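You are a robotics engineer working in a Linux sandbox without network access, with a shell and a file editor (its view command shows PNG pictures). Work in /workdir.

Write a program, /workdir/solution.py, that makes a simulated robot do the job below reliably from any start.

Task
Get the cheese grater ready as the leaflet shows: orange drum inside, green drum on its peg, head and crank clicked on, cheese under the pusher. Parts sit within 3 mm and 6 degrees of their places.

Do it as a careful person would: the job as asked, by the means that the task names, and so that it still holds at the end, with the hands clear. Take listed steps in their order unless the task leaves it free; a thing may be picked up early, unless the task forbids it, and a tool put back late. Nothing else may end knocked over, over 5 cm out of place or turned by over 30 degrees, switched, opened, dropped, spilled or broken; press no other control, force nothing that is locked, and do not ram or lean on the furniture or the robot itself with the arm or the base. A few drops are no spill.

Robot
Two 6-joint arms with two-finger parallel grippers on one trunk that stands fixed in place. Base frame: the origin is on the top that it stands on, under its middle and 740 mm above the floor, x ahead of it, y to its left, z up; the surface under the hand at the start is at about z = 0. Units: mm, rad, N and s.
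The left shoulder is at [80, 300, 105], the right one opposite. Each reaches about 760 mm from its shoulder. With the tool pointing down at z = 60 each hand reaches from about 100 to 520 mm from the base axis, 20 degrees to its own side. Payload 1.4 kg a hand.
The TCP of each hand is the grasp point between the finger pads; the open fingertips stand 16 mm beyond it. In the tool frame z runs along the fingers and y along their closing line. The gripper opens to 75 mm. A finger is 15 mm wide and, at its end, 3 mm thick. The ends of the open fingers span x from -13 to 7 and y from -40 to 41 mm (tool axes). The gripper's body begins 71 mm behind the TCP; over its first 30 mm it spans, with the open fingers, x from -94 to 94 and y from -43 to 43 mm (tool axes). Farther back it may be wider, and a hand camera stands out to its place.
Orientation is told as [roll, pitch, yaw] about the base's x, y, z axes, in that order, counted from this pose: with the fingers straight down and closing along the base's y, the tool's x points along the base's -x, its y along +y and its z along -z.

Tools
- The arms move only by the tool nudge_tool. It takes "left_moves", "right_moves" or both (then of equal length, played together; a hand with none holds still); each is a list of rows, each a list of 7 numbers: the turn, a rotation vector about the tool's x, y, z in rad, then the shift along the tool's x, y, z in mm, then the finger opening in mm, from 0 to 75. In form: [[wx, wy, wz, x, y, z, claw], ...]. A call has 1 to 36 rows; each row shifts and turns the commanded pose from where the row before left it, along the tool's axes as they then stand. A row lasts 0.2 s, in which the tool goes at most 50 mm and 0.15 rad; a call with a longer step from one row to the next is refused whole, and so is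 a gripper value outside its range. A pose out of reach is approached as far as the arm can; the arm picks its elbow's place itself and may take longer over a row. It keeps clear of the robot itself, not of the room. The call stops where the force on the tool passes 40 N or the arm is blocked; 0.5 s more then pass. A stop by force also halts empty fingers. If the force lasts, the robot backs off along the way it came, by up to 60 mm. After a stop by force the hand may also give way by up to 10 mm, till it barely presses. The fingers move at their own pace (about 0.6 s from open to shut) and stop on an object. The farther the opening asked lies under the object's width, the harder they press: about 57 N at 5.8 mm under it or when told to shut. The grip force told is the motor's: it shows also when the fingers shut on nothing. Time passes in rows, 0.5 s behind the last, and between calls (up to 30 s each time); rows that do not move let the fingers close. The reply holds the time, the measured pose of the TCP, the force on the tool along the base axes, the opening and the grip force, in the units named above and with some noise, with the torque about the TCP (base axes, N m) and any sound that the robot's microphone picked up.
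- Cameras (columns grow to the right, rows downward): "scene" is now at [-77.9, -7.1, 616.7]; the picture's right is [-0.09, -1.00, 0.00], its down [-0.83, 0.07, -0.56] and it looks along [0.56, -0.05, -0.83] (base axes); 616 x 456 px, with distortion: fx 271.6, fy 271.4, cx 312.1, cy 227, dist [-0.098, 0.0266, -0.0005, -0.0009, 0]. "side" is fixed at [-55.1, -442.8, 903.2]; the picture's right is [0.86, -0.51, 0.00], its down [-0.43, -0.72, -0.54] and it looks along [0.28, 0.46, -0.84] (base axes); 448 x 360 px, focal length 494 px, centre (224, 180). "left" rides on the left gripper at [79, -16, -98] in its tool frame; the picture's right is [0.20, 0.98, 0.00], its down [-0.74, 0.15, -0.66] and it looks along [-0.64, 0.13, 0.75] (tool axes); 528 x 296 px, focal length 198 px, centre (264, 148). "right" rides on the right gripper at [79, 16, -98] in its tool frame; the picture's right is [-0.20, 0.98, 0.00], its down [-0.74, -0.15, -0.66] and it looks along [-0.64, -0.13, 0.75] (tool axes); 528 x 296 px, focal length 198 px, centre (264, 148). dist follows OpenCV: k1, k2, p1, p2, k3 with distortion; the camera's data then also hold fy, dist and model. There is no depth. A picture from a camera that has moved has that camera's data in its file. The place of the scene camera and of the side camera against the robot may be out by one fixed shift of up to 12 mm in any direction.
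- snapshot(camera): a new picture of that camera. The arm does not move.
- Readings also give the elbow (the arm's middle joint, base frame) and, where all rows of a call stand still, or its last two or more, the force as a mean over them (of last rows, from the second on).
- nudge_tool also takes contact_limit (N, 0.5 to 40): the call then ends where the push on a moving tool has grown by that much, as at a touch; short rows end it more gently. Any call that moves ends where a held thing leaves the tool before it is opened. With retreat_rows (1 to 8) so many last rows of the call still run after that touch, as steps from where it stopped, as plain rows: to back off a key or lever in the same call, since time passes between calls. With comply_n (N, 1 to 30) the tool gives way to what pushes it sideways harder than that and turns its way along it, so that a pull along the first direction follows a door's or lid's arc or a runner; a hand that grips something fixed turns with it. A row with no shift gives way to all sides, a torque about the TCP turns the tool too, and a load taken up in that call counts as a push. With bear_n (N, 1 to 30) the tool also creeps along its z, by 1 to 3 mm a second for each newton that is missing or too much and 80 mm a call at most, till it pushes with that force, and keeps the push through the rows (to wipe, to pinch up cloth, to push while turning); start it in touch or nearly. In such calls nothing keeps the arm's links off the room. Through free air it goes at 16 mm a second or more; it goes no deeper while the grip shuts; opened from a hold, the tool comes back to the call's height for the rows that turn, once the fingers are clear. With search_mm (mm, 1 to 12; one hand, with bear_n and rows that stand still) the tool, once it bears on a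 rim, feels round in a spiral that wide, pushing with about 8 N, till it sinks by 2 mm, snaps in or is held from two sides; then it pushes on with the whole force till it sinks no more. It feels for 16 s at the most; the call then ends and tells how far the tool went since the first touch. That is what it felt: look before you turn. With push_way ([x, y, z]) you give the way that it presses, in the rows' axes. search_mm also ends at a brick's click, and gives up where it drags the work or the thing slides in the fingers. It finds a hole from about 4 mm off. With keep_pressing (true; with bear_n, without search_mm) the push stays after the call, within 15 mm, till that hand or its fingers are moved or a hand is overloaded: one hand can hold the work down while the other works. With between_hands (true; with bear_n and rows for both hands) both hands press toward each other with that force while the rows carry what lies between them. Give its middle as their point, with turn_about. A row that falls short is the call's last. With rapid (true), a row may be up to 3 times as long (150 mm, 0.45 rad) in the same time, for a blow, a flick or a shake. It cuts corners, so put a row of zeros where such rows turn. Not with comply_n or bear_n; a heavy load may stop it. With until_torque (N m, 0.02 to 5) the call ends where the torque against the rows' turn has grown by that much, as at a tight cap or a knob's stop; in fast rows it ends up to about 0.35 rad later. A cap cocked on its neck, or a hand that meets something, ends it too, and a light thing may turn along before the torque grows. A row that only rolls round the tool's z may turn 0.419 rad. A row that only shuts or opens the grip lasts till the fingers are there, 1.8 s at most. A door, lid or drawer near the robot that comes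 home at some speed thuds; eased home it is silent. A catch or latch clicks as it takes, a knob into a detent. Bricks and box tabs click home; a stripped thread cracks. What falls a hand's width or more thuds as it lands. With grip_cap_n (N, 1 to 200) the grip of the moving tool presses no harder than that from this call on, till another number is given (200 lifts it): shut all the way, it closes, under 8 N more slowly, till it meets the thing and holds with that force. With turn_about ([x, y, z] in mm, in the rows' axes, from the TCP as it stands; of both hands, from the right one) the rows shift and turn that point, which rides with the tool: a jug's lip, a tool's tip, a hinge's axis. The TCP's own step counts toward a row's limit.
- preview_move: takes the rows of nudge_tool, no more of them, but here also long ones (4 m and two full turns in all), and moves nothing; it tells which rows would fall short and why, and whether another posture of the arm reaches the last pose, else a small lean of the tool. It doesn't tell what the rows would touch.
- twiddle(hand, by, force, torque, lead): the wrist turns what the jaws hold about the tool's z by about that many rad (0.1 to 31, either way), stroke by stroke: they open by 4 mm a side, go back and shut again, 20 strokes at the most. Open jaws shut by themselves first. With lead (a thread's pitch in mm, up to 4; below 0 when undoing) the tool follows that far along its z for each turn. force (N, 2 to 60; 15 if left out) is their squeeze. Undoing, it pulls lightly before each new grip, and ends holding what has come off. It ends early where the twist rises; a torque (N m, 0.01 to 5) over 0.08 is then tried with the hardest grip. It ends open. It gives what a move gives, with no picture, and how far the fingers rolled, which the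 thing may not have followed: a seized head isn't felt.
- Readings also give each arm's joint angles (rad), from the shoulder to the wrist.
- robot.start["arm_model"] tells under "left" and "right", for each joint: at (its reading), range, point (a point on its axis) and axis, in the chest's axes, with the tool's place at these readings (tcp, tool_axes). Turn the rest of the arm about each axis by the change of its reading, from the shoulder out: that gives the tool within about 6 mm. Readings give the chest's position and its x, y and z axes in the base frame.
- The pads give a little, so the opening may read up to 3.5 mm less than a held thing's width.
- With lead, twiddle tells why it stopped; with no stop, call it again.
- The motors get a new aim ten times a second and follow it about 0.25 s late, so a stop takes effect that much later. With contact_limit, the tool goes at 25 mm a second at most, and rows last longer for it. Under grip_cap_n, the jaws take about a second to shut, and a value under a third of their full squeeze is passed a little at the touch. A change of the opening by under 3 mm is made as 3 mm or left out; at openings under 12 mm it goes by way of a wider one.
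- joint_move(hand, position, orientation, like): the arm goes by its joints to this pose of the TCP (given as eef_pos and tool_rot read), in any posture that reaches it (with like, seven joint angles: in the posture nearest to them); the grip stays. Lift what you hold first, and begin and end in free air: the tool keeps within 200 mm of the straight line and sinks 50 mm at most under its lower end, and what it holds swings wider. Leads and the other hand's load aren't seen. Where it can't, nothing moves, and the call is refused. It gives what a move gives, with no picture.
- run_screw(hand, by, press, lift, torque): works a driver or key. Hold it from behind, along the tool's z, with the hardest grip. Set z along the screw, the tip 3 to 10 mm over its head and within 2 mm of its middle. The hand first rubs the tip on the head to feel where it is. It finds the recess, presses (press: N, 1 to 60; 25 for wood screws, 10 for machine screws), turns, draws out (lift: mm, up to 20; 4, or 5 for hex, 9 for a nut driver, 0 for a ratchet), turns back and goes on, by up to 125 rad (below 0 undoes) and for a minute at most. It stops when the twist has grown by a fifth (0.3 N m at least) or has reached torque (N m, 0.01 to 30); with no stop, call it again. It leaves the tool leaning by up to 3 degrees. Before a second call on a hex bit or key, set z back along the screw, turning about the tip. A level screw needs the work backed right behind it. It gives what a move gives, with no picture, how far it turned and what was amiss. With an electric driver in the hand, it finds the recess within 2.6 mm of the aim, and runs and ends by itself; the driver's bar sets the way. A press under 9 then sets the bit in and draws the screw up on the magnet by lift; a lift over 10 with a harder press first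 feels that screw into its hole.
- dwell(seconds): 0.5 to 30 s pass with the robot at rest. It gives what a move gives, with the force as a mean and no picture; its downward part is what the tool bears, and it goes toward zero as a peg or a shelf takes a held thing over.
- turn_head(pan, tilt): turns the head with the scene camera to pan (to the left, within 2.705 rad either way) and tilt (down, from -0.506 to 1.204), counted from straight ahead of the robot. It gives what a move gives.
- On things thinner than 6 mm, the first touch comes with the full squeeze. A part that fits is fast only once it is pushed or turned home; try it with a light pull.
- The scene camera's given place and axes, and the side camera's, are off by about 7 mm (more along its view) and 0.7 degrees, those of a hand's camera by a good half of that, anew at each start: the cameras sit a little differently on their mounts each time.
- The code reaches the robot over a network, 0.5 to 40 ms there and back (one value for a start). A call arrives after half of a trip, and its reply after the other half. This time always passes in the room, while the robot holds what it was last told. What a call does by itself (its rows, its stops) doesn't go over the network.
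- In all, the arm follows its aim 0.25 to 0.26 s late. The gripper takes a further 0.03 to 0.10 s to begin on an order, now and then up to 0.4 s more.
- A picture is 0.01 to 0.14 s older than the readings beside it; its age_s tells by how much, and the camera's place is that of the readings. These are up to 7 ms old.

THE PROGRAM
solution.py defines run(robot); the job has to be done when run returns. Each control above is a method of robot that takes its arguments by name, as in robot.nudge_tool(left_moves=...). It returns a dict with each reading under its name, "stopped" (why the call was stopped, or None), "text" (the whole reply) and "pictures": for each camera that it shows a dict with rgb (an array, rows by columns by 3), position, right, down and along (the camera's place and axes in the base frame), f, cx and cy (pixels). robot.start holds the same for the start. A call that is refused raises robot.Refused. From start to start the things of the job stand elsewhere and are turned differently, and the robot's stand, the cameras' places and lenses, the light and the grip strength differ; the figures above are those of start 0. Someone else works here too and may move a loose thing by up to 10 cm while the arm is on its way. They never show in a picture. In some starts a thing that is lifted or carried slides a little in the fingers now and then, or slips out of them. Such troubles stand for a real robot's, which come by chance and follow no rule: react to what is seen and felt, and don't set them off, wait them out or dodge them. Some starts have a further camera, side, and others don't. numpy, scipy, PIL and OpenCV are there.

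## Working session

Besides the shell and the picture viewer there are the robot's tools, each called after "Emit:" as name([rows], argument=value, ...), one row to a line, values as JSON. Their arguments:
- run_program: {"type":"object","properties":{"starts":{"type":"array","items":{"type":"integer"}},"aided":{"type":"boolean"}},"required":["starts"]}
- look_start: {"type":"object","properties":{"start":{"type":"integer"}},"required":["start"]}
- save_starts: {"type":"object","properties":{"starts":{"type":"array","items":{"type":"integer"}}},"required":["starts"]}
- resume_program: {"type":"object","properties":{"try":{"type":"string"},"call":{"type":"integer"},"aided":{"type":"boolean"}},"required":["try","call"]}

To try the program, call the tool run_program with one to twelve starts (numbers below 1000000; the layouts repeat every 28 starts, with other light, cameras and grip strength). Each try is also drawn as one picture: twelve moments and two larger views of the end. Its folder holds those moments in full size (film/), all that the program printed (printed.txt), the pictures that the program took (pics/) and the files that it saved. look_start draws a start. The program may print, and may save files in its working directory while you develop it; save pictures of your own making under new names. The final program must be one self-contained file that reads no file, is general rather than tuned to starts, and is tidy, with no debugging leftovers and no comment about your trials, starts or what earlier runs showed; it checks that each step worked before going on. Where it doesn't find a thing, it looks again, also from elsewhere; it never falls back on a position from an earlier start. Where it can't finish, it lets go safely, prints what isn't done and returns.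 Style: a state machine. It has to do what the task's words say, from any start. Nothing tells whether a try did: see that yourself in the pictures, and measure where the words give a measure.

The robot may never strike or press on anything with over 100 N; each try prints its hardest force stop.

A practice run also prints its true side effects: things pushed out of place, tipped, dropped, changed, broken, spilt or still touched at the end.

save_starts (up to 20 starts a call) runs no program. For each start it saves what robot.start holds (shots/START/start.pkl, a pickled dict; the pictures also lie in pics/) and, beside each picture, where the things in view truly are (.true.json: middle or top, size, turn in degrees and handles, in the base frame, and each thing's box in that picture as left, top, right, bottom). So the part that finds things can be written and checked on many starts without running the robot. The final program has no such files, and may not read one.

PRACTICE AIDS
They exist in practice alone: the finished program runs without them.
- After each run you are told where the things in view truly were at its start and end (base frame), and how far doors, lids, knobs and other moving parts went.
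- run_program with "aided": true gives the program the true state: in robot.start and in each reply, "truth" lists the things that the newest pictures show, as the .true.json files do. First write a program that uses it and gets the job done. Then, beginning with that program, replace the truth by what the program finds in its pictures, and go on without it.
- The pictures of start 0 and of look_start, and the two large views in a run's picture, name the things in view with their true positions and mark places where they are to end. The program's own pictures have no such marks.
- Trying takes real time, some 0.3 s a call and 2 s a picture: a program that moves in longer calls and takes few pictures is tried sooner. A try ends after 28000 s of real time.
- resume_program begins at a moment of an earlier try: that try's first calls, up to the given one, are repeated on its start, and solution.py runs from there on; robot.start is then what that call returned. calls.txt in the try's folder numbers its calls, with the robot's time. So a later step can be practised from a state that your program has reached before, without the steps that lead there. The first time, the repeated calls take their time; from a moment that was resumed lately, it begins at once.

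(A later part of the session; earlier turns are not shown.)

```bash
cd /workdir && cat dev/lib.py dev/shapes.py dev/ba.py
```

```text
import pickle,glob,sys,json
for _f in ('kin','mesh','probe_lib'): exec(open(f'/workdir/src/{_f}.py').read())
from mont import mont,lab
np.set_printoptions(precision=2,suppress=True,linewidth=170)
def load(run): return pickle.load(open(glob.glob(f'/workdir/runs/{run:03d}_*/log.pkl')[0],'rb'))
def campose(p): return pose(ortho(np.column_stack([p['right'],p['down'],p['along']])),p['position'])
def proj(p,P):
    x=P[:,:2]/np.maximum(P[:,2:],1)
    if 'dist' in p:
        k1,k2,p1,p2,k3=p['dist']; r=np.minimum((x**2).sum(1,keepdims=True),4); u,v=x[:,:1],x[:,1:]
        x=x*(1+k1*r+k2*r*r+k3*r**3)+np.hstack([2*p1*u*v+p2*(r+2*u*u),p1*(r+2*v*v)+2*p2*u*v])
    return x*[p['f'],p.get('fy',p['f'])]+[p['cx']-.5,p['cy']-.5]
def hidden(P,scene,slack=1.0):
    """P in camera frame; scene: list of (mesh,T_cam)"""
    out=np.zeros(len(P),bool); lim=1+slack/np.linalg.norm(P,axis=1)
    for m,T in scene:
        tri=apply(T,m.vertices)[m.faces[m.facing(inv(T)[:3,3])]]
        a,b,c=tri[:,0],tri[:,1],tri[:,2]; A=np.stack([np.cross(b,c),np.cross(c,a),np.cross(a,b)]); det=(A[0]*a).sum(1)
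        A=(A/(det[None,:,None]-1e-9)).astype(np.float32); W=A@P.T.astype(np.float32)
        out|=((W.min(0)>0)&(W.sum(0)>lim)).any(0)
    return out
from lib import *
ALONG_X=pose(rot(Y*math.pi/2))
D={
'stand':dict(h=16,cr=22,ch=2,px=50,py=-45,r0=30,r1=24,pz=88,tl=28,tw=20,gx=45,gy=55,gr=21,gh=40,gc=5,gd=4,cx=-45,cy=-45,ro=39,ri=36,rh=3),
'head':dict(fx=0,fl=44,fw=36,bz=56,bi=28,hx=0,hl=52,hw=46,wall=2.5,hole=10,back=4,sl=30,sw=22),
'drum':dict(rh=16,sr=26,cz=88,cr=26.5,tz=94,br=9,bz=104,pr=6.5,ri=23,pc=2),
'cup':dict(r0=35,r1=43.5,w=2.5),
'pusher':dict(bl=44,bw=38,z=54),
'crank':dict(hh=19,aw=14,at=6,kx=66,kr=10,kc=3,kd=5,ae=74),
}
def build(n,d):
    g=type('o',(),d)
    if n=='stand': return Mesh([stack([(200,180,0),(200,180,g.h-g.ch),(200-2*g.ch,180-2*g.ch,g.h)],RED,corner=g.cr,n=6),
        lathe([(g.r0,g.h+.05),(g.r1,g.pz)],RED,shift(g.px,g.py,0)),stack([(g.tl,g.tw,g.pz+.05),(g.tl,g.tw,108)],WHITE,shift(g.px,g.py,0)),
        lathe([(g.gr,g.h+.05),(g.gr,g.gh-g.gc),(g.gr-g.gd,g.gh)],WHITE,shift(g.gx,g.gy,0)),
        lathe([(g.ro,g.h-1),(g.ro,g.h+g.rh),(g.ri,g.h+g.rh),(g.ri,g.h-.5)],RED,shift(g.cx,g.cy,0))])
    if n=='head': return Mesh([stack([(g.sl,g.sw,20),(g.sl,g.sw,0),(g.fl,g.fw,0),(g.fl,g.fw,g.bz-26)],RED,shift(g.fx,0,0)),
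        lathe([(g.hole,42.9),(g.hole,43-g.back),(g.bi,43-g.back),(g.bi,-43),(32,-43),(32,43),(g.hole,43),(g.hole,42.95)],RED,shift(0,0,g.bz)@ALONG_X),
        stack([(g.hl,g.hw,g.bz+20),(g.hl,g.hw,141),(g.hl-2*g.wall,g.hw-2*g.wall,141),(g.hl-2*g.wall,g.hw-2*g.wall,g.bz+21)],RED,shift(g.hx,0,0))])
    if n=='drum': return Mesh([lathe([(g.ri,80),(g.ri,0),(29,0),(29,g.rh),(g.sr,g.rh),(g.sr,g.cz),(g.cr+.01,g.cz+.01),(g.cr,g.tz),(g.br,g.tz),(g.br,g.bz)],[ORANGE]*4+[STEEL]+[ORANGE]*4),
        lathe([(g.pr,g.bz+.05),(g.pr,121-g.pc),(g.pr-g.pc,121)],WHITE,n=12)])
    if n=='cup': return Mesh([lathe([(g.r0,0),(g.r1,58),(g.r1-g.w,58),(g.r0-g.w,3)],WHITE)])
    if n=='pusher': return Mesh([stack([(g.bl,g.bw,0),(g.bl,g.bw,g.z),(52,46,g.z),(52,46,64)],WHITE)])
    if n=='crank': return Mesh([lathe([(13,0),(13,g.hh)],WHITE,n=16),stack([(g.ae,g.aw,0),(g.ae,g.aw,g.at)],WHITE,shift(g.ae/2,0,0)),
        lathe([(g.kr-g.kc,g.at+.05),(g.kr,g.at+g.kd),(g.kr,46-g.kd),(g.kr-g.kc,46)],RED,shift(g.kx,0,0),n=12)])
    if n=='cheese': return Mesh([stack([(36,36,0),(36,36,36)],YELLOW)])
    if n=='board': return Mesh([stack([(720,280,0),(720,280,12)],WOOD)])
NAMES={'grater stand':'stand','catch cup':'cup','coarse drum':'drum','fine drum':'drum','cheddar cube':'cheese','food pusher':'pusher','grater head':'head','grater crank':'crank','short beech board':'board'}
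from shapes import *
import copy
def chroma(rgb):
    s=rgb.sum(-1)+15; return np.stack([(rgb[...,0]-rgb[...,1])/s,(rgb[...,1]-rgb[...,2])/s],-1)
PROTO={RED:(.45,.03,.16,.04),GREEN:(-.15,.28,.07,.1),ORANGE:(.32,.2,.08,.06),YELLOW:(.2,.28,.06,.07),WHITE:(.035,.035,.035,.035),STEEL:(.05,.06,.08,.07),WOOD:(.09,.1,.04,.035),BLACK:(0.02,.01,.05,.04)}
PR=np.array([PROTO[k] for k in range(8)])
def like(rgb,c):
    p=PR[c][:,None]; return np.exp(-.5*(((chroma(rgb)-p[...,:2])/p[...,2:])**2).sum(-1))
def search(img,uv,nrm,col,outline,R):
    s=np.arange(-R-3,R+4,dtype=np.float32); tan=nrm[:,::-1]*[1,-1]; prof=0
    for t in (-1,0,1):
        g=(uv[:,None]+nrm[:,None]*s[None,:,None]+t*tan[:,None]).astype(np.float32); prof=prof+cv2.remap(img,g,None,cv2.INTER_LINEAR,borderMode=cv2.BORDER_REPLICATE)/3
    ch=chroma(prof); lum=np.log(prof.mean(-1)+10)
    g=np.sqrt((lum[:,2:]-lum[:,:-2])**2+16*((ch[:,2:]-ch[:,:-2])**2).sum(-1))
    raw=np.linalg.norm(prof[:,2:]-prof[:,:-2],axis=-1)
    lk=like(prof,col); ins=lk[:,1:-5]; outs=lk[:,5:-1]
    peak=(raw[:,2:-2]>=raw[:,1:-3])&(raw[:,2:-2]>raw[:,3:-1]); gg=g[:,2:-2]
    sc=gg/(gg+.25)*peak*(.1+ins**.5)*np.where(outline[:,None],1.2-.7*outs,1)*np.exp(-.5*(s[3:-3]/(R*.7))**2)
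    k=sc.argmax(1); i=np.arange(len(k)); a,b,c=raw[i,k+1],raw[i,k+2],raw[i,k+3]
    return s[3:-3][k]+np.clip((a-c)/(2*(a-2*b+c)-1e-6),-.5,.5),np.clip(sc[i,k]*2-.1,0,1)*(gg[i,k]>.08)
def upd(T,d): return T@pose(rot(d[:3]),d[3:])
class Scene:
    def __init__(s,run,upto=999):
        L=pickle.load(open(f'/workdir/runs/{run}/log.pkl','rb'))[:upto]; s.run=run; s.objs=[]; s.views=[]
        truth={}
        for _,_,r in L:
            for t in r.get('truth') or []: truth.setdefault(t['name'],t)
        for t in truth.values():
            if t['name'] not in NAMES: continue
            n=NAMES[t['name']]; m=build(n,D.get(n,{})); R=rot(Z*math.radians(t['yaw']))
            if t['tilt']>45 and n!='cheese':
                if (run,n) not in TILT: continue
                R=R@rot(TILT[run,n]*math.radians(t['tilt']))
            T=pose(R,t['centre']-R@m.centre); s.objs.append(dict(n=n,T=T,T0=T.copy(),green=t['name']=='fine drum',flat=t['tilt']==0 or n=='cheese'))
        for i,(n,k,r) in enumerate(L):
            if n!='snapshot': continue
            c,p=list(r['pictures'].items())[0]; p=dict(p); p.update(c=c,i=i,C0=campose(p),C=campose(p),state=r['state']); s.views.append(p)
        for h in HANDS:
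            V=[v for v in s.views if v['c']==h]
            if not V: continue
            m=MASK[h]
            for v in V: v['mask']=m
MASK={}
for h,k in SIDE.items():
    m=np.zeros((296,528),np.uint8)
    for poly in ([(210,105),(225,125),(200,255),(290,235),(298,125),(325,118),(425,270),(410,296),(110,296),(88,215)],):
        P=np.array(poly); P[:,0]=264+k*(P[:,0]-264)+(12 if k<0 else 0)*(P[:,0]<264); cv2.fillPoly(m,[P],1)
    MASK[h]=cv2.dilate(m,np.ones((21,29)))>0
TILT={('006_start0','drum'):X}
def samples(s,v,meshes,spacing=3):
    sc=[(meshes[o['n']],inv(v['C'])@o['T']) for o in s.objs]; H,W=v['rgb'].shape[:2]; out=[]
    for j,(m,T) in enumerate(sc):
        e,t,f,o=m.edge_samples(inv(T)[:3,3],spacing/v['f']); A,B=apply(T,m.vertices[e[:,0]]),apply(T,m.vertices[e[:,1]]); P=A+(B-A)*t[:,None]
        uv=proj(v,P); k=(P[:,2]>10)&(uv[:,0]>3)&(uv[:,0]<W-4)&(uv[:,1]>3)&(uv[:,1]<H-4)
        if 'mask' in v: k[k]=~v['mask'][uv[k,1].astype(int),uv[k,0].astype(int)]
        if k.sum()<3: continue
        c=apply(T,m.centre); near=[(m2,T2) for m2,T2 in sc if (lambda c2: math.acos(np.clip(unit(c)@unit(c2),-1,1))<math.asin(min(1,m.radius/np.linalg.norm(c)))+math.asin(min(1,m2.radius/np.linalg.norm(c2))))(apply(T2,m2.centre))]
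        k[k]=~hidden(P[k],near)
        if k.sum()<3: continue
        d=(B-A)[k]; d/=np.linalg.norm(d,axis=1,keepdims=True)+1e-9; tan=proj(v,P[k]+.1*d)-uv[k]; tan/=np.linalg.norm(tan,axis=1,keepdims=True)+1e-12
        col=m.colours[f[k]]
        if s.objs[j]['green']: col=np.where(col==ORANGE,GREEN,col)
        out.append(dict(j=j,T=T,e=e[k],t=t[k],P=P[k],uv=uv[k],n=tan[:,::-1]*[-1,1],col=col,o=o[k]))
    return out
def step(scenes,R,shape=False,objects=False,rotonly=False):
    meshes={n:build(n,D.get(n,{})) for n in set(NAMES.values())}; keys=[(n,k) for n in D for k in D[n]] if shape else []
    dV={}
    for i,(n,k) in enumerate(keys):
        d=dict(D[n]); d[k]+=.01; dV.setdefault(n,[]).append((i,(build(n,d).vertices-meshes[n].vertices)/.01))
    N=len(keys)
    for s in scenes:
        for o in s.objs+s.views: o['ix']=np.arange(N,N+6); N+=6
    H=np.zeros((N,N)); g=np.zeros(N); H[range(len(keys)),range(len(keys))]+=1.; res=[]
    for s in scenes:
        for o in s.objs:
            w=1/np.array([1e-4,1e-4,.005,.3,.3,.05] if o['flat'] else [.05,.05,.05,2,2,2])**2*(1 if objects else 1e4); E=inv(o['T0'])@o['T']; H[o['ix'],o['ix']]+=w
            if objects: g[o['ix']]-=w*np.r_[rotvec(E[:3,:3]),E[:3,3]]
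        for v in s.views:
            w=1/np.array([.04]*3+[8]*3)**2; E=inv(v['C0'])@v['C']; H[v['ix'],v['ix']]+=w; g[v['ix']]-=w*np.r_[rotvec(E[:3,:3]),E[:3,3]]
            img=v['rgb'].astype(np.float32); rv=[]; v['H']=np.zeros((6,6))
            for m in samples(s,v,meshes):
                r,c=search(img,m['uv'],m['n'],m['col'],m['o'],R); sig=max(.5,R/4); w=c/(1+(r/sig)**2)/sig**2/4; rv.append(np.abs(r)<1)
                P=m['P']; J=np.column_stack([((proj(v,P+.01*a)-m['uv'])*m['n']).sum(1)/.01 for a in np.eye(3)])
                Jo=J@m['T'][:3,:3]; Po=apply(inv(m['T']),P); o=s.objs[m['j']]
                cols=[-np.cross(P,J),-J,np.cross(Po,Jo),Jo]; ix=[*v['ix'],*o['ix']]
                for i,dv in dV.get(o['n'],[]):
                    cols.append((Jo*(dv[m['e'][:,0]]*(1-m['t'][:,None])+dv[m['e'][:,1]]*m['t'][:,None])).sum(1,keepdims=True)); ix.append(i)
                A=np.hstack(cols); h=A.T@(A*w[:,None]); H[np.ix_(ix,ix)]+=h; g[ix]+=A.T@(w*r); v['H']+=h[:6,:6]
            v['fit']=np.concatenate(rv).mean() if rv else 0; res.append(v['fit'])
    x=np.linalg.solve(H,g)
    for i,(n,k) in enumerate(keys): D[n][k]+=float(np.clip(x[i],-2,2))
    for s in scenes:
        for o in s.objs: o['T']=upd(o['T'],x[o['ix']])
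        for v in s.views: v['C']=upd(v['C'],x[v['ix']])
    print(R,'inl %.3f'%np.mean(res),flush=True)
def draw(s,v,box=None,scale=1,gain=1):
    meshes={n:build(n,D.get(n,{})) for n in set(NAMES.values())}; H,W=v['rgb'].shape[:2]; x0,y0,x1,y1=box or (0,0,W,H)
    im=cv2.warpAffine(np.clip(v['rgb']*float(gain),0,255).astype(np.uint8),np.array([[scale,0,(.5-x0)*scale-.5],[0,scale,(.5-y0)*scale-.5]]),(int((x1-x0)*scale),int((y1-y0)*scale)),flags=cv2.INTER_CUBIC)
    for m in samples(s,v,meshes,max(.8,3/scale)):
        for a,b in ((m['uv']+.5-[x0,y0])*scale).astype(int):
            if 0<=a<im.shape[1] and 0<=b<im.shape[0]: im[b,a]=(0,255,255)
    return lab(im,f"{s.run[-7:]} {v['i']} {v['fit']:.2f}")
def crops(scenes,name,n=8,size=400,skip=0):
    L=[]; m=build(name,D.get(name,{}))
    for s in scenes:
        for o in s.objs:
            if o['n']!=name: continue
            for v in s.views:
                P=apply(inv(v['C'])@o['T'],m.vertices); uv=proj(v,P); H,W=v['rgb'].shape[:2]
                k=(P[:,2]>10)&(uv>0).all(1)&(uv<[W-1,H-1]).all(1)
                if 'mask' in v: k[k]=~v['mask'][uv[k,1].astype(int),uv[k,0].astype(int)]
                if k.mean()>.75: L.append((np.ptp(uv[k],axis=0).max(),(uv[k].min(0)+uv[k].max(0))/2,s,v))
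    L.sort(key=lambda a:-a[0])
    return [draw(s,v,(*(c-d/2-6),*(c+d/2+6)),size/(d+12),1.3) for d,c,s,v in L[skip:skip+n]]
def save(S): pickle.dump((S,D),open('/workdir/dev/ba.pkl','wb'))
def restore():
    S,d=pickle.load(open('/workdir/dev/ba.pkl','rb'))
    for n in d: D[n].update({k:v for k,v in d[n].items() if k in D[n]})
    return S
def show():
    for n in D: print(n,{k:round(v,1) for k,v in D[n].items()})
def readq(v):
    h=v['c']; st=v['state']; return joints_from_reading(h,st[h+'_joint angles'])
def jac(h,q):
    F=link_frames(h,q); T=F[-1]; J=[]
    for f,ax,p in ((F[0],2,None),(F[1],1,None),(F[2],1,None),(F[3],1,None),(F[4],0,None),(F[4],2,None)):
        a=f[:3,ax]; J.append(np.r_[a,np.cross(a,T[:3,3]-f[:3,3])])
    return np.array(J).T
def logT(E): return np.r_[rotvec(E[:3,:3]),E[:3,3]]
def recal(s,thr=.7,reset=.7):
    from scipy.optimize import least_squares
    for h in HANDS:
        V=[v for v in s.views if v['c']==h]; G=[v for v in V if v['fit']>thr]
        def model(v,x): q=readq(v); return forward(h,q+x[:6])@inv(forward(h,q))@v['C0']@pose(rot(x[6:9]),x[9:12])
        def f(x): return np.concatenate([logT(inv(v['C'])@model(v,x))/([.01]*3+[2]*3) for v in G]+[x/([.04]*6+[.005]*3+[2.5]*3)])
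        x=least_squares(f,np.zeros(12),loss='soft_l1').x; print(s.run,h,len(G),len(V),np.degrees(x[:9]),x[9:])
        for v in V:
            if v['fit']<reset: v['C']=model(v,x)
```

```bash
cd /workdir && cat src/probe_lib.py src/probe2.py; cat dev/ard.py dev/grip.py dev/mont.py
```

```text
import pickle
def ortho(M):
    u,_,v=np.linalg.svd(M); return u@v
CAM={h:pose(ortho(np.column_stack([unit([0.2*s,0.98,0]),unit([-0.74,0.15*s,-0.66]),unit([-0.64,0.13*s,0.75])])),(79,-16*s,-98)) for h,s in SIDE.items()}
def rpy(T): return Rotation.from_matrix(T[:3,:3]@TOOL_DOWN).as_euler('xyz')
SPH=np.array([[0,40,10,12],[0,-40,10,12],[-10,45,-25,22],[-10,-45,-25,22],[-25,50,-60,35],[-25,-50,-60,35],[-44,0,-90,55],[-44,0,-160,55],[20,0,-110,25],[50,0,-110,25],[85,0,-105,35]],float)
class Probe:
    def __init__(s,robot):
        s.robot=robot; s.log=[('start',{},robot.start)]; s.r=robot.start; s.truth={t['name']:t for t in robot.start.get('truth',[])}
        s.cmd={h:s.read(h) for h in HANDS}; s.claw={h:75 for h in HANDS}
    def read(s,h): return pose(Rotation.from_euler('xyz',s.r[h+'_tool_rot']).as_matrix()@TOOL_DOWN,s.r[h+'_eef_pos'])
    def q(s,h): return joints_from_reading(h,s.r[h+'_joint angles'])
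    def call(s,name,**kw):
        try: r=getattr(s.robot,name)(**kw)
        except s.robot.Refused as e:
            print('REFUSED',name,e); raise
        if 'clock' in r: s.r=r
        if r['stopped']: print('STOP',len(s.log),r['stopped'])
        for t in r.get('truth') or []: s.truth[t['name']]=t
        s.log.append((name,kw,r)); return r
    def clear(s,h,q):
        T=forward(h,q); P=apply(T,SPH[:,:3]); d=P[:,2]-12
        for n,t in s.truth.items():
            if 'size' not in t or 'board' in n: continue
            L=(P-t['centre'])@rot(Z*math.radians(t['yaw'])); sz=np.array(t['size'])/2
            if t['tilt']>30: sz=np.array([sz.max(),sz.max(),t['centre'][2]])
            e=np.abs(L)-sz; dd=np.linalg.norm(np.maximum(e,0),axis=1)+np.minimum(e.max(1),0)
            if 'leaflet' in n: dd=np.maximum(dd,(L-[0,-96,-132])@unit([0,-265,185]))
            d=np.minimum(d,dd)
        d=np.minimum(d,np.hypot(P[:,0]+10,P[:,1])-70)
        return (d-SPH[:,3]).min()
    def free(s,h,a,b,m=10): return all(s.clear(h,a+(b-a)*t)>m and selfok(h,a+(b-a)*t) for t in np.linspace(0.1,1,20))
    def follow(s,h,poses,**kw):
        rows=[];T=s.cmd[h]
        for P in poses:
            D=inv(T)@P; w=rotvec(D[:3,:3]); n=int(max(np.linalg.norm(w)/.145,np.linalg.norm(D[:3,3])/48))+1; A=T
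            for t in np.linspace(0,1,n+1)[1:]:
                B=A@pose(rot(w*t),D[:3,3]*t); E=inv(T)@B; rows.append([*rotvec(E[:3,:3]),*E[:3,3],s.claw[h]]); T=B
        s.cmd[h]=T
        for i in range(0,len(rows),36): r=s.call('nudge_tool',**{h+'_moves':[[float(v) for v in x] for x in rows[i:i+36]]},**kw)
        return r
    def goq(s,h,q):
        a=inverse(h,s.cmd[h])[0]; path=[a,q]
        if not s.free(h,a,q):
            rng=np.random.default_rng(0)
            for k in range(300):
                v=np.clip((a+q)/2+rng.normal(size=6)*0.02*min(k,30)-[0,.2,.2,0,0,0],JOINT_LOW[h]+.05,JOINT_HIGH[h]-.05); v[2]=max(v[2],.6); v[4]=np.clip(v[4],-1.3,1.3)
                if s.free(h,a,v) and s.free(h,v,q): path=[a,v,q]; break
            else: print('no path'); return False
        P=[]
        for a,b in zip(path,path[1:]):
            F=[forward(h,a+(b-a)*t) for t in np.linspace(0,1,21)]
            n=int(max(max(np.linalg.norm((inv(A)@B)[:3,3])/35,np.linalg.norm(rotvec((inv(A)@B)[:3,:3]))/.13) for A,B in zip(F,F[1:]))*20)+1
            P+=[forward(h,a+(b-a)*t) for t in np.linspace(0,1,n+1)[1:]]
        s.follow(h,P+P[-1:])
        D=inv(s.cmd[h])@s.read(h); print(len(s.log),h,'err',np.round(D[:3,3],1),np.round(s.q(h)-q,3))
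        return True
    def lookq(s,h,target,eye,px=(264,75),m=18):
        best=None; ray=unit([(px[0]-264)/197.5,(px[1]-148)/197.5,1]); A=frame(ray,Y)
        for r in np.arange(0,6.28,0.13):
            C=pose(frame(np.subtract(target,eye),[.01,.02,1])@rot(Z*r)@A.T,eye); q,room=inverse(h,C@inv(CAM[h]))
            if room<0.04 or abs(q[4])>1.3 or q[2]<.6: continue
            c=s.clear(h,q)
            if c<m: continue
            sc=min(c,60)/60+min(room,.3)-0.1*np.abs(q-s.q(h)).max()
            if best is None or sc>best[0]: best=(sc,q)
        return None if best is None else best[1]
    def look(s,h,target,eye,tag='',**kw):
        q=s.lookq(h,target,eye,**kw)
        if q is None or not s.goq(h,q): return False
        s.snap(h,tag); return True
    def snap(s,c,tag=''):
        r=s.call('snapshot',camera=c); r['tag']=tag; r['state']={k:v for k,v in s.r.items() if k not in ('pictures','text','truth')}
        print('pic',len(s.log)-1,c,tag)
    def save(s): pickle.dump(s.log,open('log.pkl','wb'))
PARK={h:np.array([0.5*s,-0.5,1.5,1.2,0,0]) for h,s in SIDE.items()}

def views(p,h,c,dmin,dmax,n,seed=0,tries=6000):
    rng=np.random.default_rng(seed); out=[]
    for k in range(tries):
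        v=unit(rng.normal(size=3)); eye=c+v*rng.uniform(dmin,dmax)
        if eye[2]<50: continue
        px=(rng.uniform(130,400),rng.uniform(60,110)) if k%3 else (rng.choice([70,460]),rng.uniform(80,200))
        A=frame(unit([(px[0]-264)/197.5,(px[1]-148)/197.5,1]),Y)
        C=pose(frame(-v,rng.normal(size=3))@A.T,eye); q,room=inverse(h,C@inv(CAM[h]))
        if room<.04 or abs(q[4])>1.3 or q[2]<.6 or q[2]>2.3: continue
        if p.clear(h,q)<22: continue
        P=apply(forward(h,q),SPH[:,:3]); L=link_frames(h,q); a,b=L[1][:3,3],L[2][:3,3]
        if min((np.linalg.norm(P-(a+(b-a)*t),axis=1)-SPH[:,3]).min() for t in np.linspace(-.3,1,8))<65: continue
        if (np.abs(P[:,1]+300*SIDE[h])<130).any(): continue
        out.append((v,q))
    if not out: return []
    sel=[out[0]]
    while len(sel)<min(n,len(out)): sel.append(min(out,key=lambda o:max(o[0]@s[0] for s in sel)))
    res=[];q=p.q(h);sel=[s[1] for s in sel]
    while sel:
        i=int(np.argmin([np.abs(s-q).sum() for s in sel])); q=sel.pop(i); res.append(q)
    return res

def _R(ax,a):
    T=np.zeros((len(a),4,4));T[:]=np.eye(4);i,j=(ax+1)%3,(ax+2)%3
    T[:,i,i]=T[:,j,j]=np.cos(a);T[:,j,i]=np.sin(a);T[:,i,j]=-np.sin(a);return T
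def fkn(h,Q):
    return shift(60,300*SIDE[h],105)@_R(2,Q[:,0])@shift(20,0,0)@_R(1,Q[:,1])@shift(0,0,264)@_R(1,Q[:,2]-math.pi/2)@shift(245,0,60)@_R(1,Q[:,3]-math.pi/2)@shift(0,0,-74)@_R(0,Q[:,4])@_R(2,Q[:,5])@pose(TOOL_DOWN)@shift(44,0,166.3)
POOL={}
def selfok(h,q):
    P=apply(forward(h,q),SPH[:,:3]); L=link_frames(h,q); a,b=L[1][:3,3],L[2][:3,3]
    if min((np.linalg.norm(P-(a+(b-a)*t),axis=1)-SPH[:,3]).min() for t in np.linspace(-.3,1,8))<65: return False
    return not (np.abs(P[:,1]+300*SIDE[h])<130).any() and P[:,1].max()<560 and P[:,1].min()>-620
def views(p,h,c,dmin,dmax,n,seed=0):
    if h not in POOL:
        Q=np.random.default_rng(seed).uniform([-1.7,-.9,.6,-.6,-1.3,-2],[1.7,1.5,2.5,1.49,1.3,2],(400000,6)); C=fkn(h,Q)@CAM[h]; k=(C[:,2,3]>50)&(C[:,2,3]<500)&(C[:,2,2]<.3); POOL[h]=Q[k],C[k]
    Q,C=POOL[h]; P=np.einsum('ni,nij->nj',c-C[:,:3,3],C[:,:3,:3]); d=np.linalg.norm(P,axis=1); u,v=(P[:,:2]/np.maximum(P[:,2:],1)*197.5+[264,148]).T
    ok=(d>dmin)&(d<dmax)&(u>90)&(u<440)&(v>60)&(v<110)
    out=[(unit(C[i,:3,3]-c),Q[i]) for i in np.nonzero(ok)[0][:900] if p.clear(h,Q[i])>20 and selfok(h,Q[i])]
    print('cands',ok.sum(),len(out))
    if not out: return []
    sel=[out[0]]
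    while len(sel)<min(n,len(out)): sel.append(min(out,key=lambda o:max(o[0]@s[0] for s in sel)))
    res=[];q=p.q(h);sel=[s[1] for s in sel]
    while sel:
        i=int(np.argmin([np.abs(s-q).sum() for s in sel])); q=sel.pop(i); res.append(q)
    return res

def run(robot):
    p=Probe(robot); p.free=lambda *a:True; data=[]; rng=np.random.default_rng(0)
    DB=np.array([.004,.011,.005,.009,.008,.007])
    try:
        for h in HANDS:
            q=p.q(h); q[1]-=.35; p.follow(h,[forward(h,p.q(h)+(q-p.q(h))*t) for t in np.linspace(0,1,7)[1:]])
        for h,q0 in (('right',np.array([-.2,-.2,1.5,1.1,.7,1.5])),('left',np.array([-.3,.15,1.1,1.3,-.5,1.2]))):
            p.goq(h,q0); T0=forward(h,q0)
            p.call('joint_move',hand=h,position=T0[:3,3].tolist(),orientation=rpy(T0).tolist())
            for k in range(30):
                T=T0@pose(rot(rng.normal(size=3)*.03),rng.normal(size=3)*10); q=inverse(h,T)[0]; a=inverse(h,p.cmd[h])[0]; mode=k%5
                path=[a+(q-a)*t for t in np.linspace(0,1,5)[1:]]; sg=np.sign(q-p.q(h)); errs=[]
                def go(path):
                    p.follow(h,[forward(h,x) for x in path]); errs.append(np.r_[p.read(h)[:3,3]-T[:3,3],p.q(h)-q])
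                alt=np.array([1,1,-1,1,1,1])
                if mode==0: go(path)
                if mode==1: go([x+sg*DB for x in path])
                if mode==2: go(path+[q+alt*DB*m*(-1)**i for i,m in enumerate(np.linspace(3,.5,12))]+[q])
                if mode==3: go(path+[q+alt*DB*m*(-1)**(i//2) for i,m in enumerate(np.linspace(2.5,.5,20))]+[q])
                if mode==4: go(path+[q+alt*.01*m*(-1)**i for i,m in enumerate(np.linspace(2.8,.5,24))]+[q])
                c=inverse(h,p.cmd[h])[0]
                for it in range(4):
                    if mode in (0,1):
                        Tc=forward(h,c); Tc[:3,3]-=errs[-1][:3]*(1 if mode==0 else .6); c=inverse(h,Tc)[0]; go([c])
                    elif it<2:
                        Tc=forward(h,c); Tc[:3,3]-=errs[-1][:3]*.7; c=inverse(h,Tc)[0]
                        if mode==2: go([c+alt*DB*m*(-1)**i for i,m in enumerate(np.linspace(3,.5,12))]+[c])
                        if mode==3: go([c+alt*DB*m*(-1)**(i//2) for i,m in enumerate(np.linspace(2.5,.5,20))]+[c])
                        if mode==4: go([c+alt*.01*m*(-1)**i for i,m in enumerate(np.linspace(2.8,.5,24))]+[c])
                data.append((h,mode,errs))
    finally: pickle.dump(data,open('log.pkl','wb'))
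from ba import *
def twist(a,p,C,trans=False):
    R=C[:3,:3]
    return np.r_[0,0,0,a@R] if trans else np.r_[a@R,np.cross(a,C[:3,3]-p)@R]*math.pi/180
def grav(h,q):
    F=link_frames(h,q); M=[(1,1.2,apply(F[1],[0,0,130])),(2,1.0,apply(F[2],[120,0,50])),(3,.45,apply(F[3],[0,0,-50])),(4,.4,F[4][:3,3]),(5,.7,apply(F[5],[-35,0,-95]))]
    return np.array([sum(m*9.81e-3*np.cross(c-f[:3,3],-Z)@f[:3,ax] for k,m,c in M if k>=j) for j,(f,ax) in enumerate(((F[0],2),(F[1],1),(F[2],1),(F[3],1),(F[4],0),(F[4],2)))])
def feats(h,q,C,qprev):
    F=link_frames(h,q); f={}
    for n,T in zip('base turret upper fore link housing tool cam'.split(),[shift(60,300*SIDE[h],0),*F,C]):
        for i,a in enumerate('xyz'):
            f[f'{n}_r{a}']=twist(T[:3,i],T[:3,3],C); f[f'{n}_t{a}']=twist(T[:3,i],0,C,True)
    for i,a in enumerate('xyz'): f['tcpworld_r'+a]=twist(np.eye(3)[i],F[5][:3,3],C)
    g=grav(h,q); q0=[0,.3,1.5,1.3,0,0]
    for j,(T,ax) in enumerate(((F[0],2),(F[1],1),(F[2],1),(F[3],1),(F[4],0),(F[4],2))):
        t=twist(T[:3,ax],T[:3,3],C)
        f[f'off{j}']=t; f[f'lin{j}']=t*(q[j]-q0[j]); f[f'ecc{j}#s']=t*np.sin(q[j]); f[f'ecc{j}#c']=t*np.cos(q[j]); f[f'ecc2_{j}#s']=t*np.sin(2*q[j]); f[f'ecc2_{j}#c']=t*np.cos(2*q[j])
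        f[f'grav{j}']=t*g[j]; f[f'sgn{j}']=t*np.tanh(g[j]/.1); f[f'back{j}']=t*np.tanh((q[j]-qprev[j])/.03)
    return f
def data(S,thr=.72):
    out=[]
    for s in S:
        for h in HANDS:
            A=[];y=[];qp=PARK[h];V=[]
            for v in s.views:
                if v['c']!=h: continue
                q=readq(v); f=feats(h,q,v['C0'],qp); qp=q
                if v['fit']<thr: continue
                cov=np.linalg.inv(v['H']+1e-6*np.eye(6))*2+np.diag([3e-4**2]*3+[.15**2]*3); W=np.linalg.cholesky(np.linalg.inv(cov)).T
                A.append(W@np.array(list(f.values())).T); y.append(W@logT(inv(v['C0'])@v['C'])); V.append((v,np.array(list(f.values())).T))
            if len(A)>7: out.append((s.run+h,np.concatenate(A),np.concatenate(y),V))
    return out,list(f)
if __name__=='__main__':
    S=restore(); Dd,names=data(S); grp=np.array([n.split('#')[0] for n in names]); var=np.ones(len(names))*.3; ws=[np.ones(len(d[2])) for d in Dd]
    for it in range(400):
        m2=0;gam=0;X_=[]
        for k,(n,A,y,V) in enumerate(Dd):
            w=ws[k]; C=np.linalg.inv(A.T@(A*w[:,None])+np.diag(1/var)); x=C@(A.T@(w*y)); m2=m2+x*x; gam=gam+1-np.diag(C)/var; X_.append(x)
            r=((y-A@x).reshape(-1,6)**2).mean(1); ws[k]=np.repeat(1/(1+r/4)*1.25,6)
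        for g in set(grp): k=grp==g; var[k]=max(m2[k].sum()/max(gam[k].sum(),1e-9),1e-8)
    X_=np.array(X_)
    for i,n in enumerate(names):
        if var[i]>.03**2 and gam[i]>.7: print('%-12s %.2f %.1f'%(n,var[i]**.5,gam[i]),X_[:,i])
    for k,(n,A,y,V) in enumerate(Dd):
        E=np.array([logT(inv(v['C0'])@v['C'])-F@X_[k] for v,F in V])
        print(n,np.median(((y-A@X_[k]).reshape(-1,6)**2).mean(1)).round(2),np.degrees(np.median(np.abs(E[:,:3]),0)),np.median(np.abs(E[:,3:]),0))
from ba import *
G=dict(z0=16,a0=-3,b0=5,t0=2.5,a1=-14,b1=6,t1=5.5,a2=-27,b2=6,t2=10,a3=-42,b3=6,t3=14,a4=-66,b4=7,t4=17,z5=-62,a5=-92,b5=7,t5=18,z6=-75,b6=6,i0=0,i1=.3,i2=1,i3=2,i4=3,i5=3,
  rx0=-90,rx1=0,ry=42,rz0=-92,rz1=-80,mr=30,cx0=-45,cx1=0,cy=-40,cz0=-79,cz1=-72)
def gbuild(d,w):
    g=type('o',(),d); sol=[]
    secs=[(g.z6,g.a5,g.b6,g.t5),(g.z5,g.a5,g.b5,g.t5),(-55,g.a4,g.b4,g.t4),(-40,g.a3,g.b3,g.t3),(-20,g.a2,g.b2,g.t2),(0,g.a1,g.b1,g.t1),(g.z0,g.a0,g.b0,g.t0)]
    for s in (1,-1): sol.append(([rectangle(b-a,t,z)+[(a+b)/2,s*((w+t)/2+i),0] for (z,a,b,t),i in zip(secs,(g.i5,g.i5,g.i4,g.i3,g.i2,g.i1,g.i0))],BLACK))
    sol.append(stack([(g.rx1-g.rx0,2*g.ry,g.rz0),(g.rx1-g.rx0,2*g.ry,g.rz1)],BLACK,shift((g.rx0+g.rx1)/2,0,0)))
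    sol.append(lathe([(g.mr,-195),(g.mr,g.rz0)],BLACK,shift(-44,0,0)))
    return Mesh(sol)
V=[];X_={}
for n,k,r in load(9):
    if r.get('tag','').startswith('grip'):
        p=dict(r['pictures']['scene']); q=joints_from_reading('right',r['state']['right_joint angles']); key=len(V)//2
        p.update(w=r['state']['right_grip_width'],key=key,q=q,own=False); X_[key]=[inv(forward('right',q))@campose(p)]*2; V.append(p)
for n,k,r in load(8):
    if r.get('tag','').startswith('own'):
        h,p=list(r['pictures'].items())[0]; p=dict(p); st=r['state']; T=pose(Rotation.from_euler('xyz',st[h+'_tool_rot']).as_matrix()@TOOL_DOWN,st[h+'_eef_pos'])
        p.update(w=st[h+'_grip_width'],key=h,own=True); C=inv(T)@campose(p); X_[h]=[C,C]; V.append(p)
for sn in range(28):
    st=pickle.load(open(f'shots/{sn}/start.pkl','rb'))
    for h in HANDS:
        p=dict(st['pictures'][h]); p.update(w=75,key=(h,sn),own=True); T=pose(Rotation.from_euler('xyz',st[h+'_tool_rot']).as_matrix()@TOOL_DOWN,st[h+'_eef_pos']); C=inv(T)@campose(p); X_[h,sn]=[C,C]; V.append(p)
for h in HANDS:
    A=np.array([X_[h,sn][1] for sn in range(28)]); print(h,np.array2string(A.mean(0)[:3],precision=4),A.std(0)[:3,3],{v['f'] for v in V if v['own']})
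    for k in [h]+[(h,sn) for sn in range(28)]: X_[k]=[pose(ortho(A.mean(0)[:3,:3]),A.mean(0)[:3,3])]*2
def samp(v,m,sp=3):
    T=inv(X_[v['key']][0]); e,t,f,o=m.edge_samples(inv(T)[:3,3],sp/v['f']); A,B=apply(T,m.vertices[e[:,0]]),apply(T,m.vertices[e[:,1]]); P=A+(B-A)*t[:,None]; uv=proj(v,P);H,W=v['rgb'].shape[:2]
    k=(P[:,2]>10)&(uv[:,0]>3)&(uv[:,0]<W-4)&(uv[:,1]>3)&(uv[:,1]<H-4); k[k]=~hidden(P[k],[(m,T)])
    d=(B-A)[k]; d/=np.linalg.norm(d,axis=1,keepdims=True); tan=proj(v,P[k]+.1*d)-uv[k]; tan/=np.linalg.norm(tan,axis=1,keepdims=True)
    return T,e[k],t[k],P[k],uv[k],tan[:,::-1]*[-1,1],o[k]
def gstep(R,shape):
    keys=list(G); n=len(keys); ix={k:n+6*i+np.arange(6) for i,k in enumerate(X_)}; N=n+6*len(X_); H=np.zeros((N,N)); g=np.zeros(N); H[range(n),range(n)]=2 if shape else 1e6; H[0,0]=1e6
    for k,(C,C0) in X_.items():
        w=1/np.array([.005]*3+[2]*3 if not isinstance(k,int) else [.03]*3+[8]*3)**2; H[ix[k],ix[k]]+=w; g[ix[k]]-=w*logT(C0@inv(C))
    cache={}
    for v in V:
        w=round(v['w'])
        if w not in cache:
            m=gbuild(G,w); cache[w]=m,[(gbuild({**G,k:G[k]+.01},w).vertices-m.vertices)/.01 if shape else 0*m.vertices for k in keys]
        m,dV=cache[w]; T,e,t,P,uv,nr,o=samp(v,m); r,c=search(v['rgb'].astype(np.float32),uv,nr,np.full(len(P),BLACK),o,R); sig=max(.6,R/4); w=c/(1+(r/sig)**2)/sig**2/4*np.where(o,1,.1)
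        J=np.column_stack([((proj(v,P+.01*a)-uv)*nr).sum(1)/.01 for a in np.eye(3)])@T[:3,:3]; Po=apply(inv(T),P)
        if v['own']: w*=Po[:,2]>-68
        A=np.column_stack([(J*(dv[e[:,0]]*(1-t[:,None])+dv[e[:,1]]*t[:,None])).sum(1) for dv in dV]+[np.cross(Po,J),J]); i=np.r_[range(n),ix[v['key']]]
        H[np.ix_(i,i)]+=A.T@(A*w[:,None]); g[i]+=A.T@(w*r)
    x=np.linalg.solve(H,g)
    for i,k in enumerate(keys): G[k]+=x[i]
    for k in X_: X_[k][0]=inv(upd(inv(X_[k][0]),x[ix[k]]))
for R in (22,22,18,14,10,10,7): gstep(R,False)
for R in (14,14,10,10,7,7,5,5,4,4,3,3,3): gstep(R,True)
print({k:round(float(v),1) for k,v in G.items()})
for h in HANDS: print(h,logT(inv(X_[h][1])@X_[h][0])*([57.3]*3+[1]*3)); A=np.array([logT(inv(X_[h,k][1])@X_[h,k][0])*([57.3]*3+[1]*3) for k in range(28)]); print(A.mean(0),A.std(0),A[[0,13,14,26]])
ims=[]
for i in (1,3,9,13,22,24,28,31):
    v=V[i]; im=(255*(v['rgb']/255.)**.55).astype(np.uint8); T,e,t,P,uv,nr,o=samp(v,gbuild(G,v['w']),2)
    for a,b in uv.round().astype(int): im[b,a]=(0,255,255)
    ims.append(cv2.getRectSubPix(im,(400,296),(float(np.clip(uv[:,0].mean(),200,400))//1+.5,147.5)))
mont(ims,4)
import sys,pickle,numpy as np,cv2
def mont(ims,cols,out='dev/v.png'):
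    h=max(i.shape[0] for i in ims);w=max(i.shape[1] for i in ims);rows=-(-len(ims)//cols)
    W=np.zeros((rows*h,cols*w,3),np.uint8)
    for k,i in enumerate(ims): W[k//cols*h:k//cols*h+i.shape[0],k%cols*w:k%cols*w+i.shape[1]]=i
    cv2.imwrite(out,W[:,:,::-1])
def lab(im,t):
    im=np.ascontiguousarray(im); cv2.putText(im,t,(3,13),0,.45,(0,0,0),3); cv2.putText(im,t,(3,13),0,.45,(255,255,0),1); return im
if __name__=='__main__':
    # mont.py RUN cols scale id[:x0,y0,x1,y1] ...   (hand pictures are shown turned by 180 deg if scale<0)
    import glob
    run=glob.glob(f'runs/{int(sys.argv[1]):03d}_*')[0];cols=int(sys.argv[2]);sc=float(sys.argv[3]);ims=[]
    for a in sys.argv[4:]:
        i,_,box=a.partition(':')
        if '-' in i: lo,hi=map(int,i.split('-'))
        else: lo=hi=int(i)
        for n in range(lo,hi+1):
          for f in sorted(glob.glob(f'{run}/pics/{n:03d}_*.png')):
            im=cv2.imread(f)[:,:,::-1]
            if box: x0,y0,x1,y1=map(int,box.split(',')); im=im[y0:y1,x0:x1]
            if sc<0 and ('left' in f or 'right' in f): im=im[::-1,::-1]
            im=cv2.resize(im,None,fx=abs(sc),fy=abs(sc),interpolation=cv2.INTER_CUBIC if abs(sc)>1 else cv2.INTER_AREA)
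            ims.append(lab(im,f.split('/')[-1][:-4]))
    mont(ims,cols)
```

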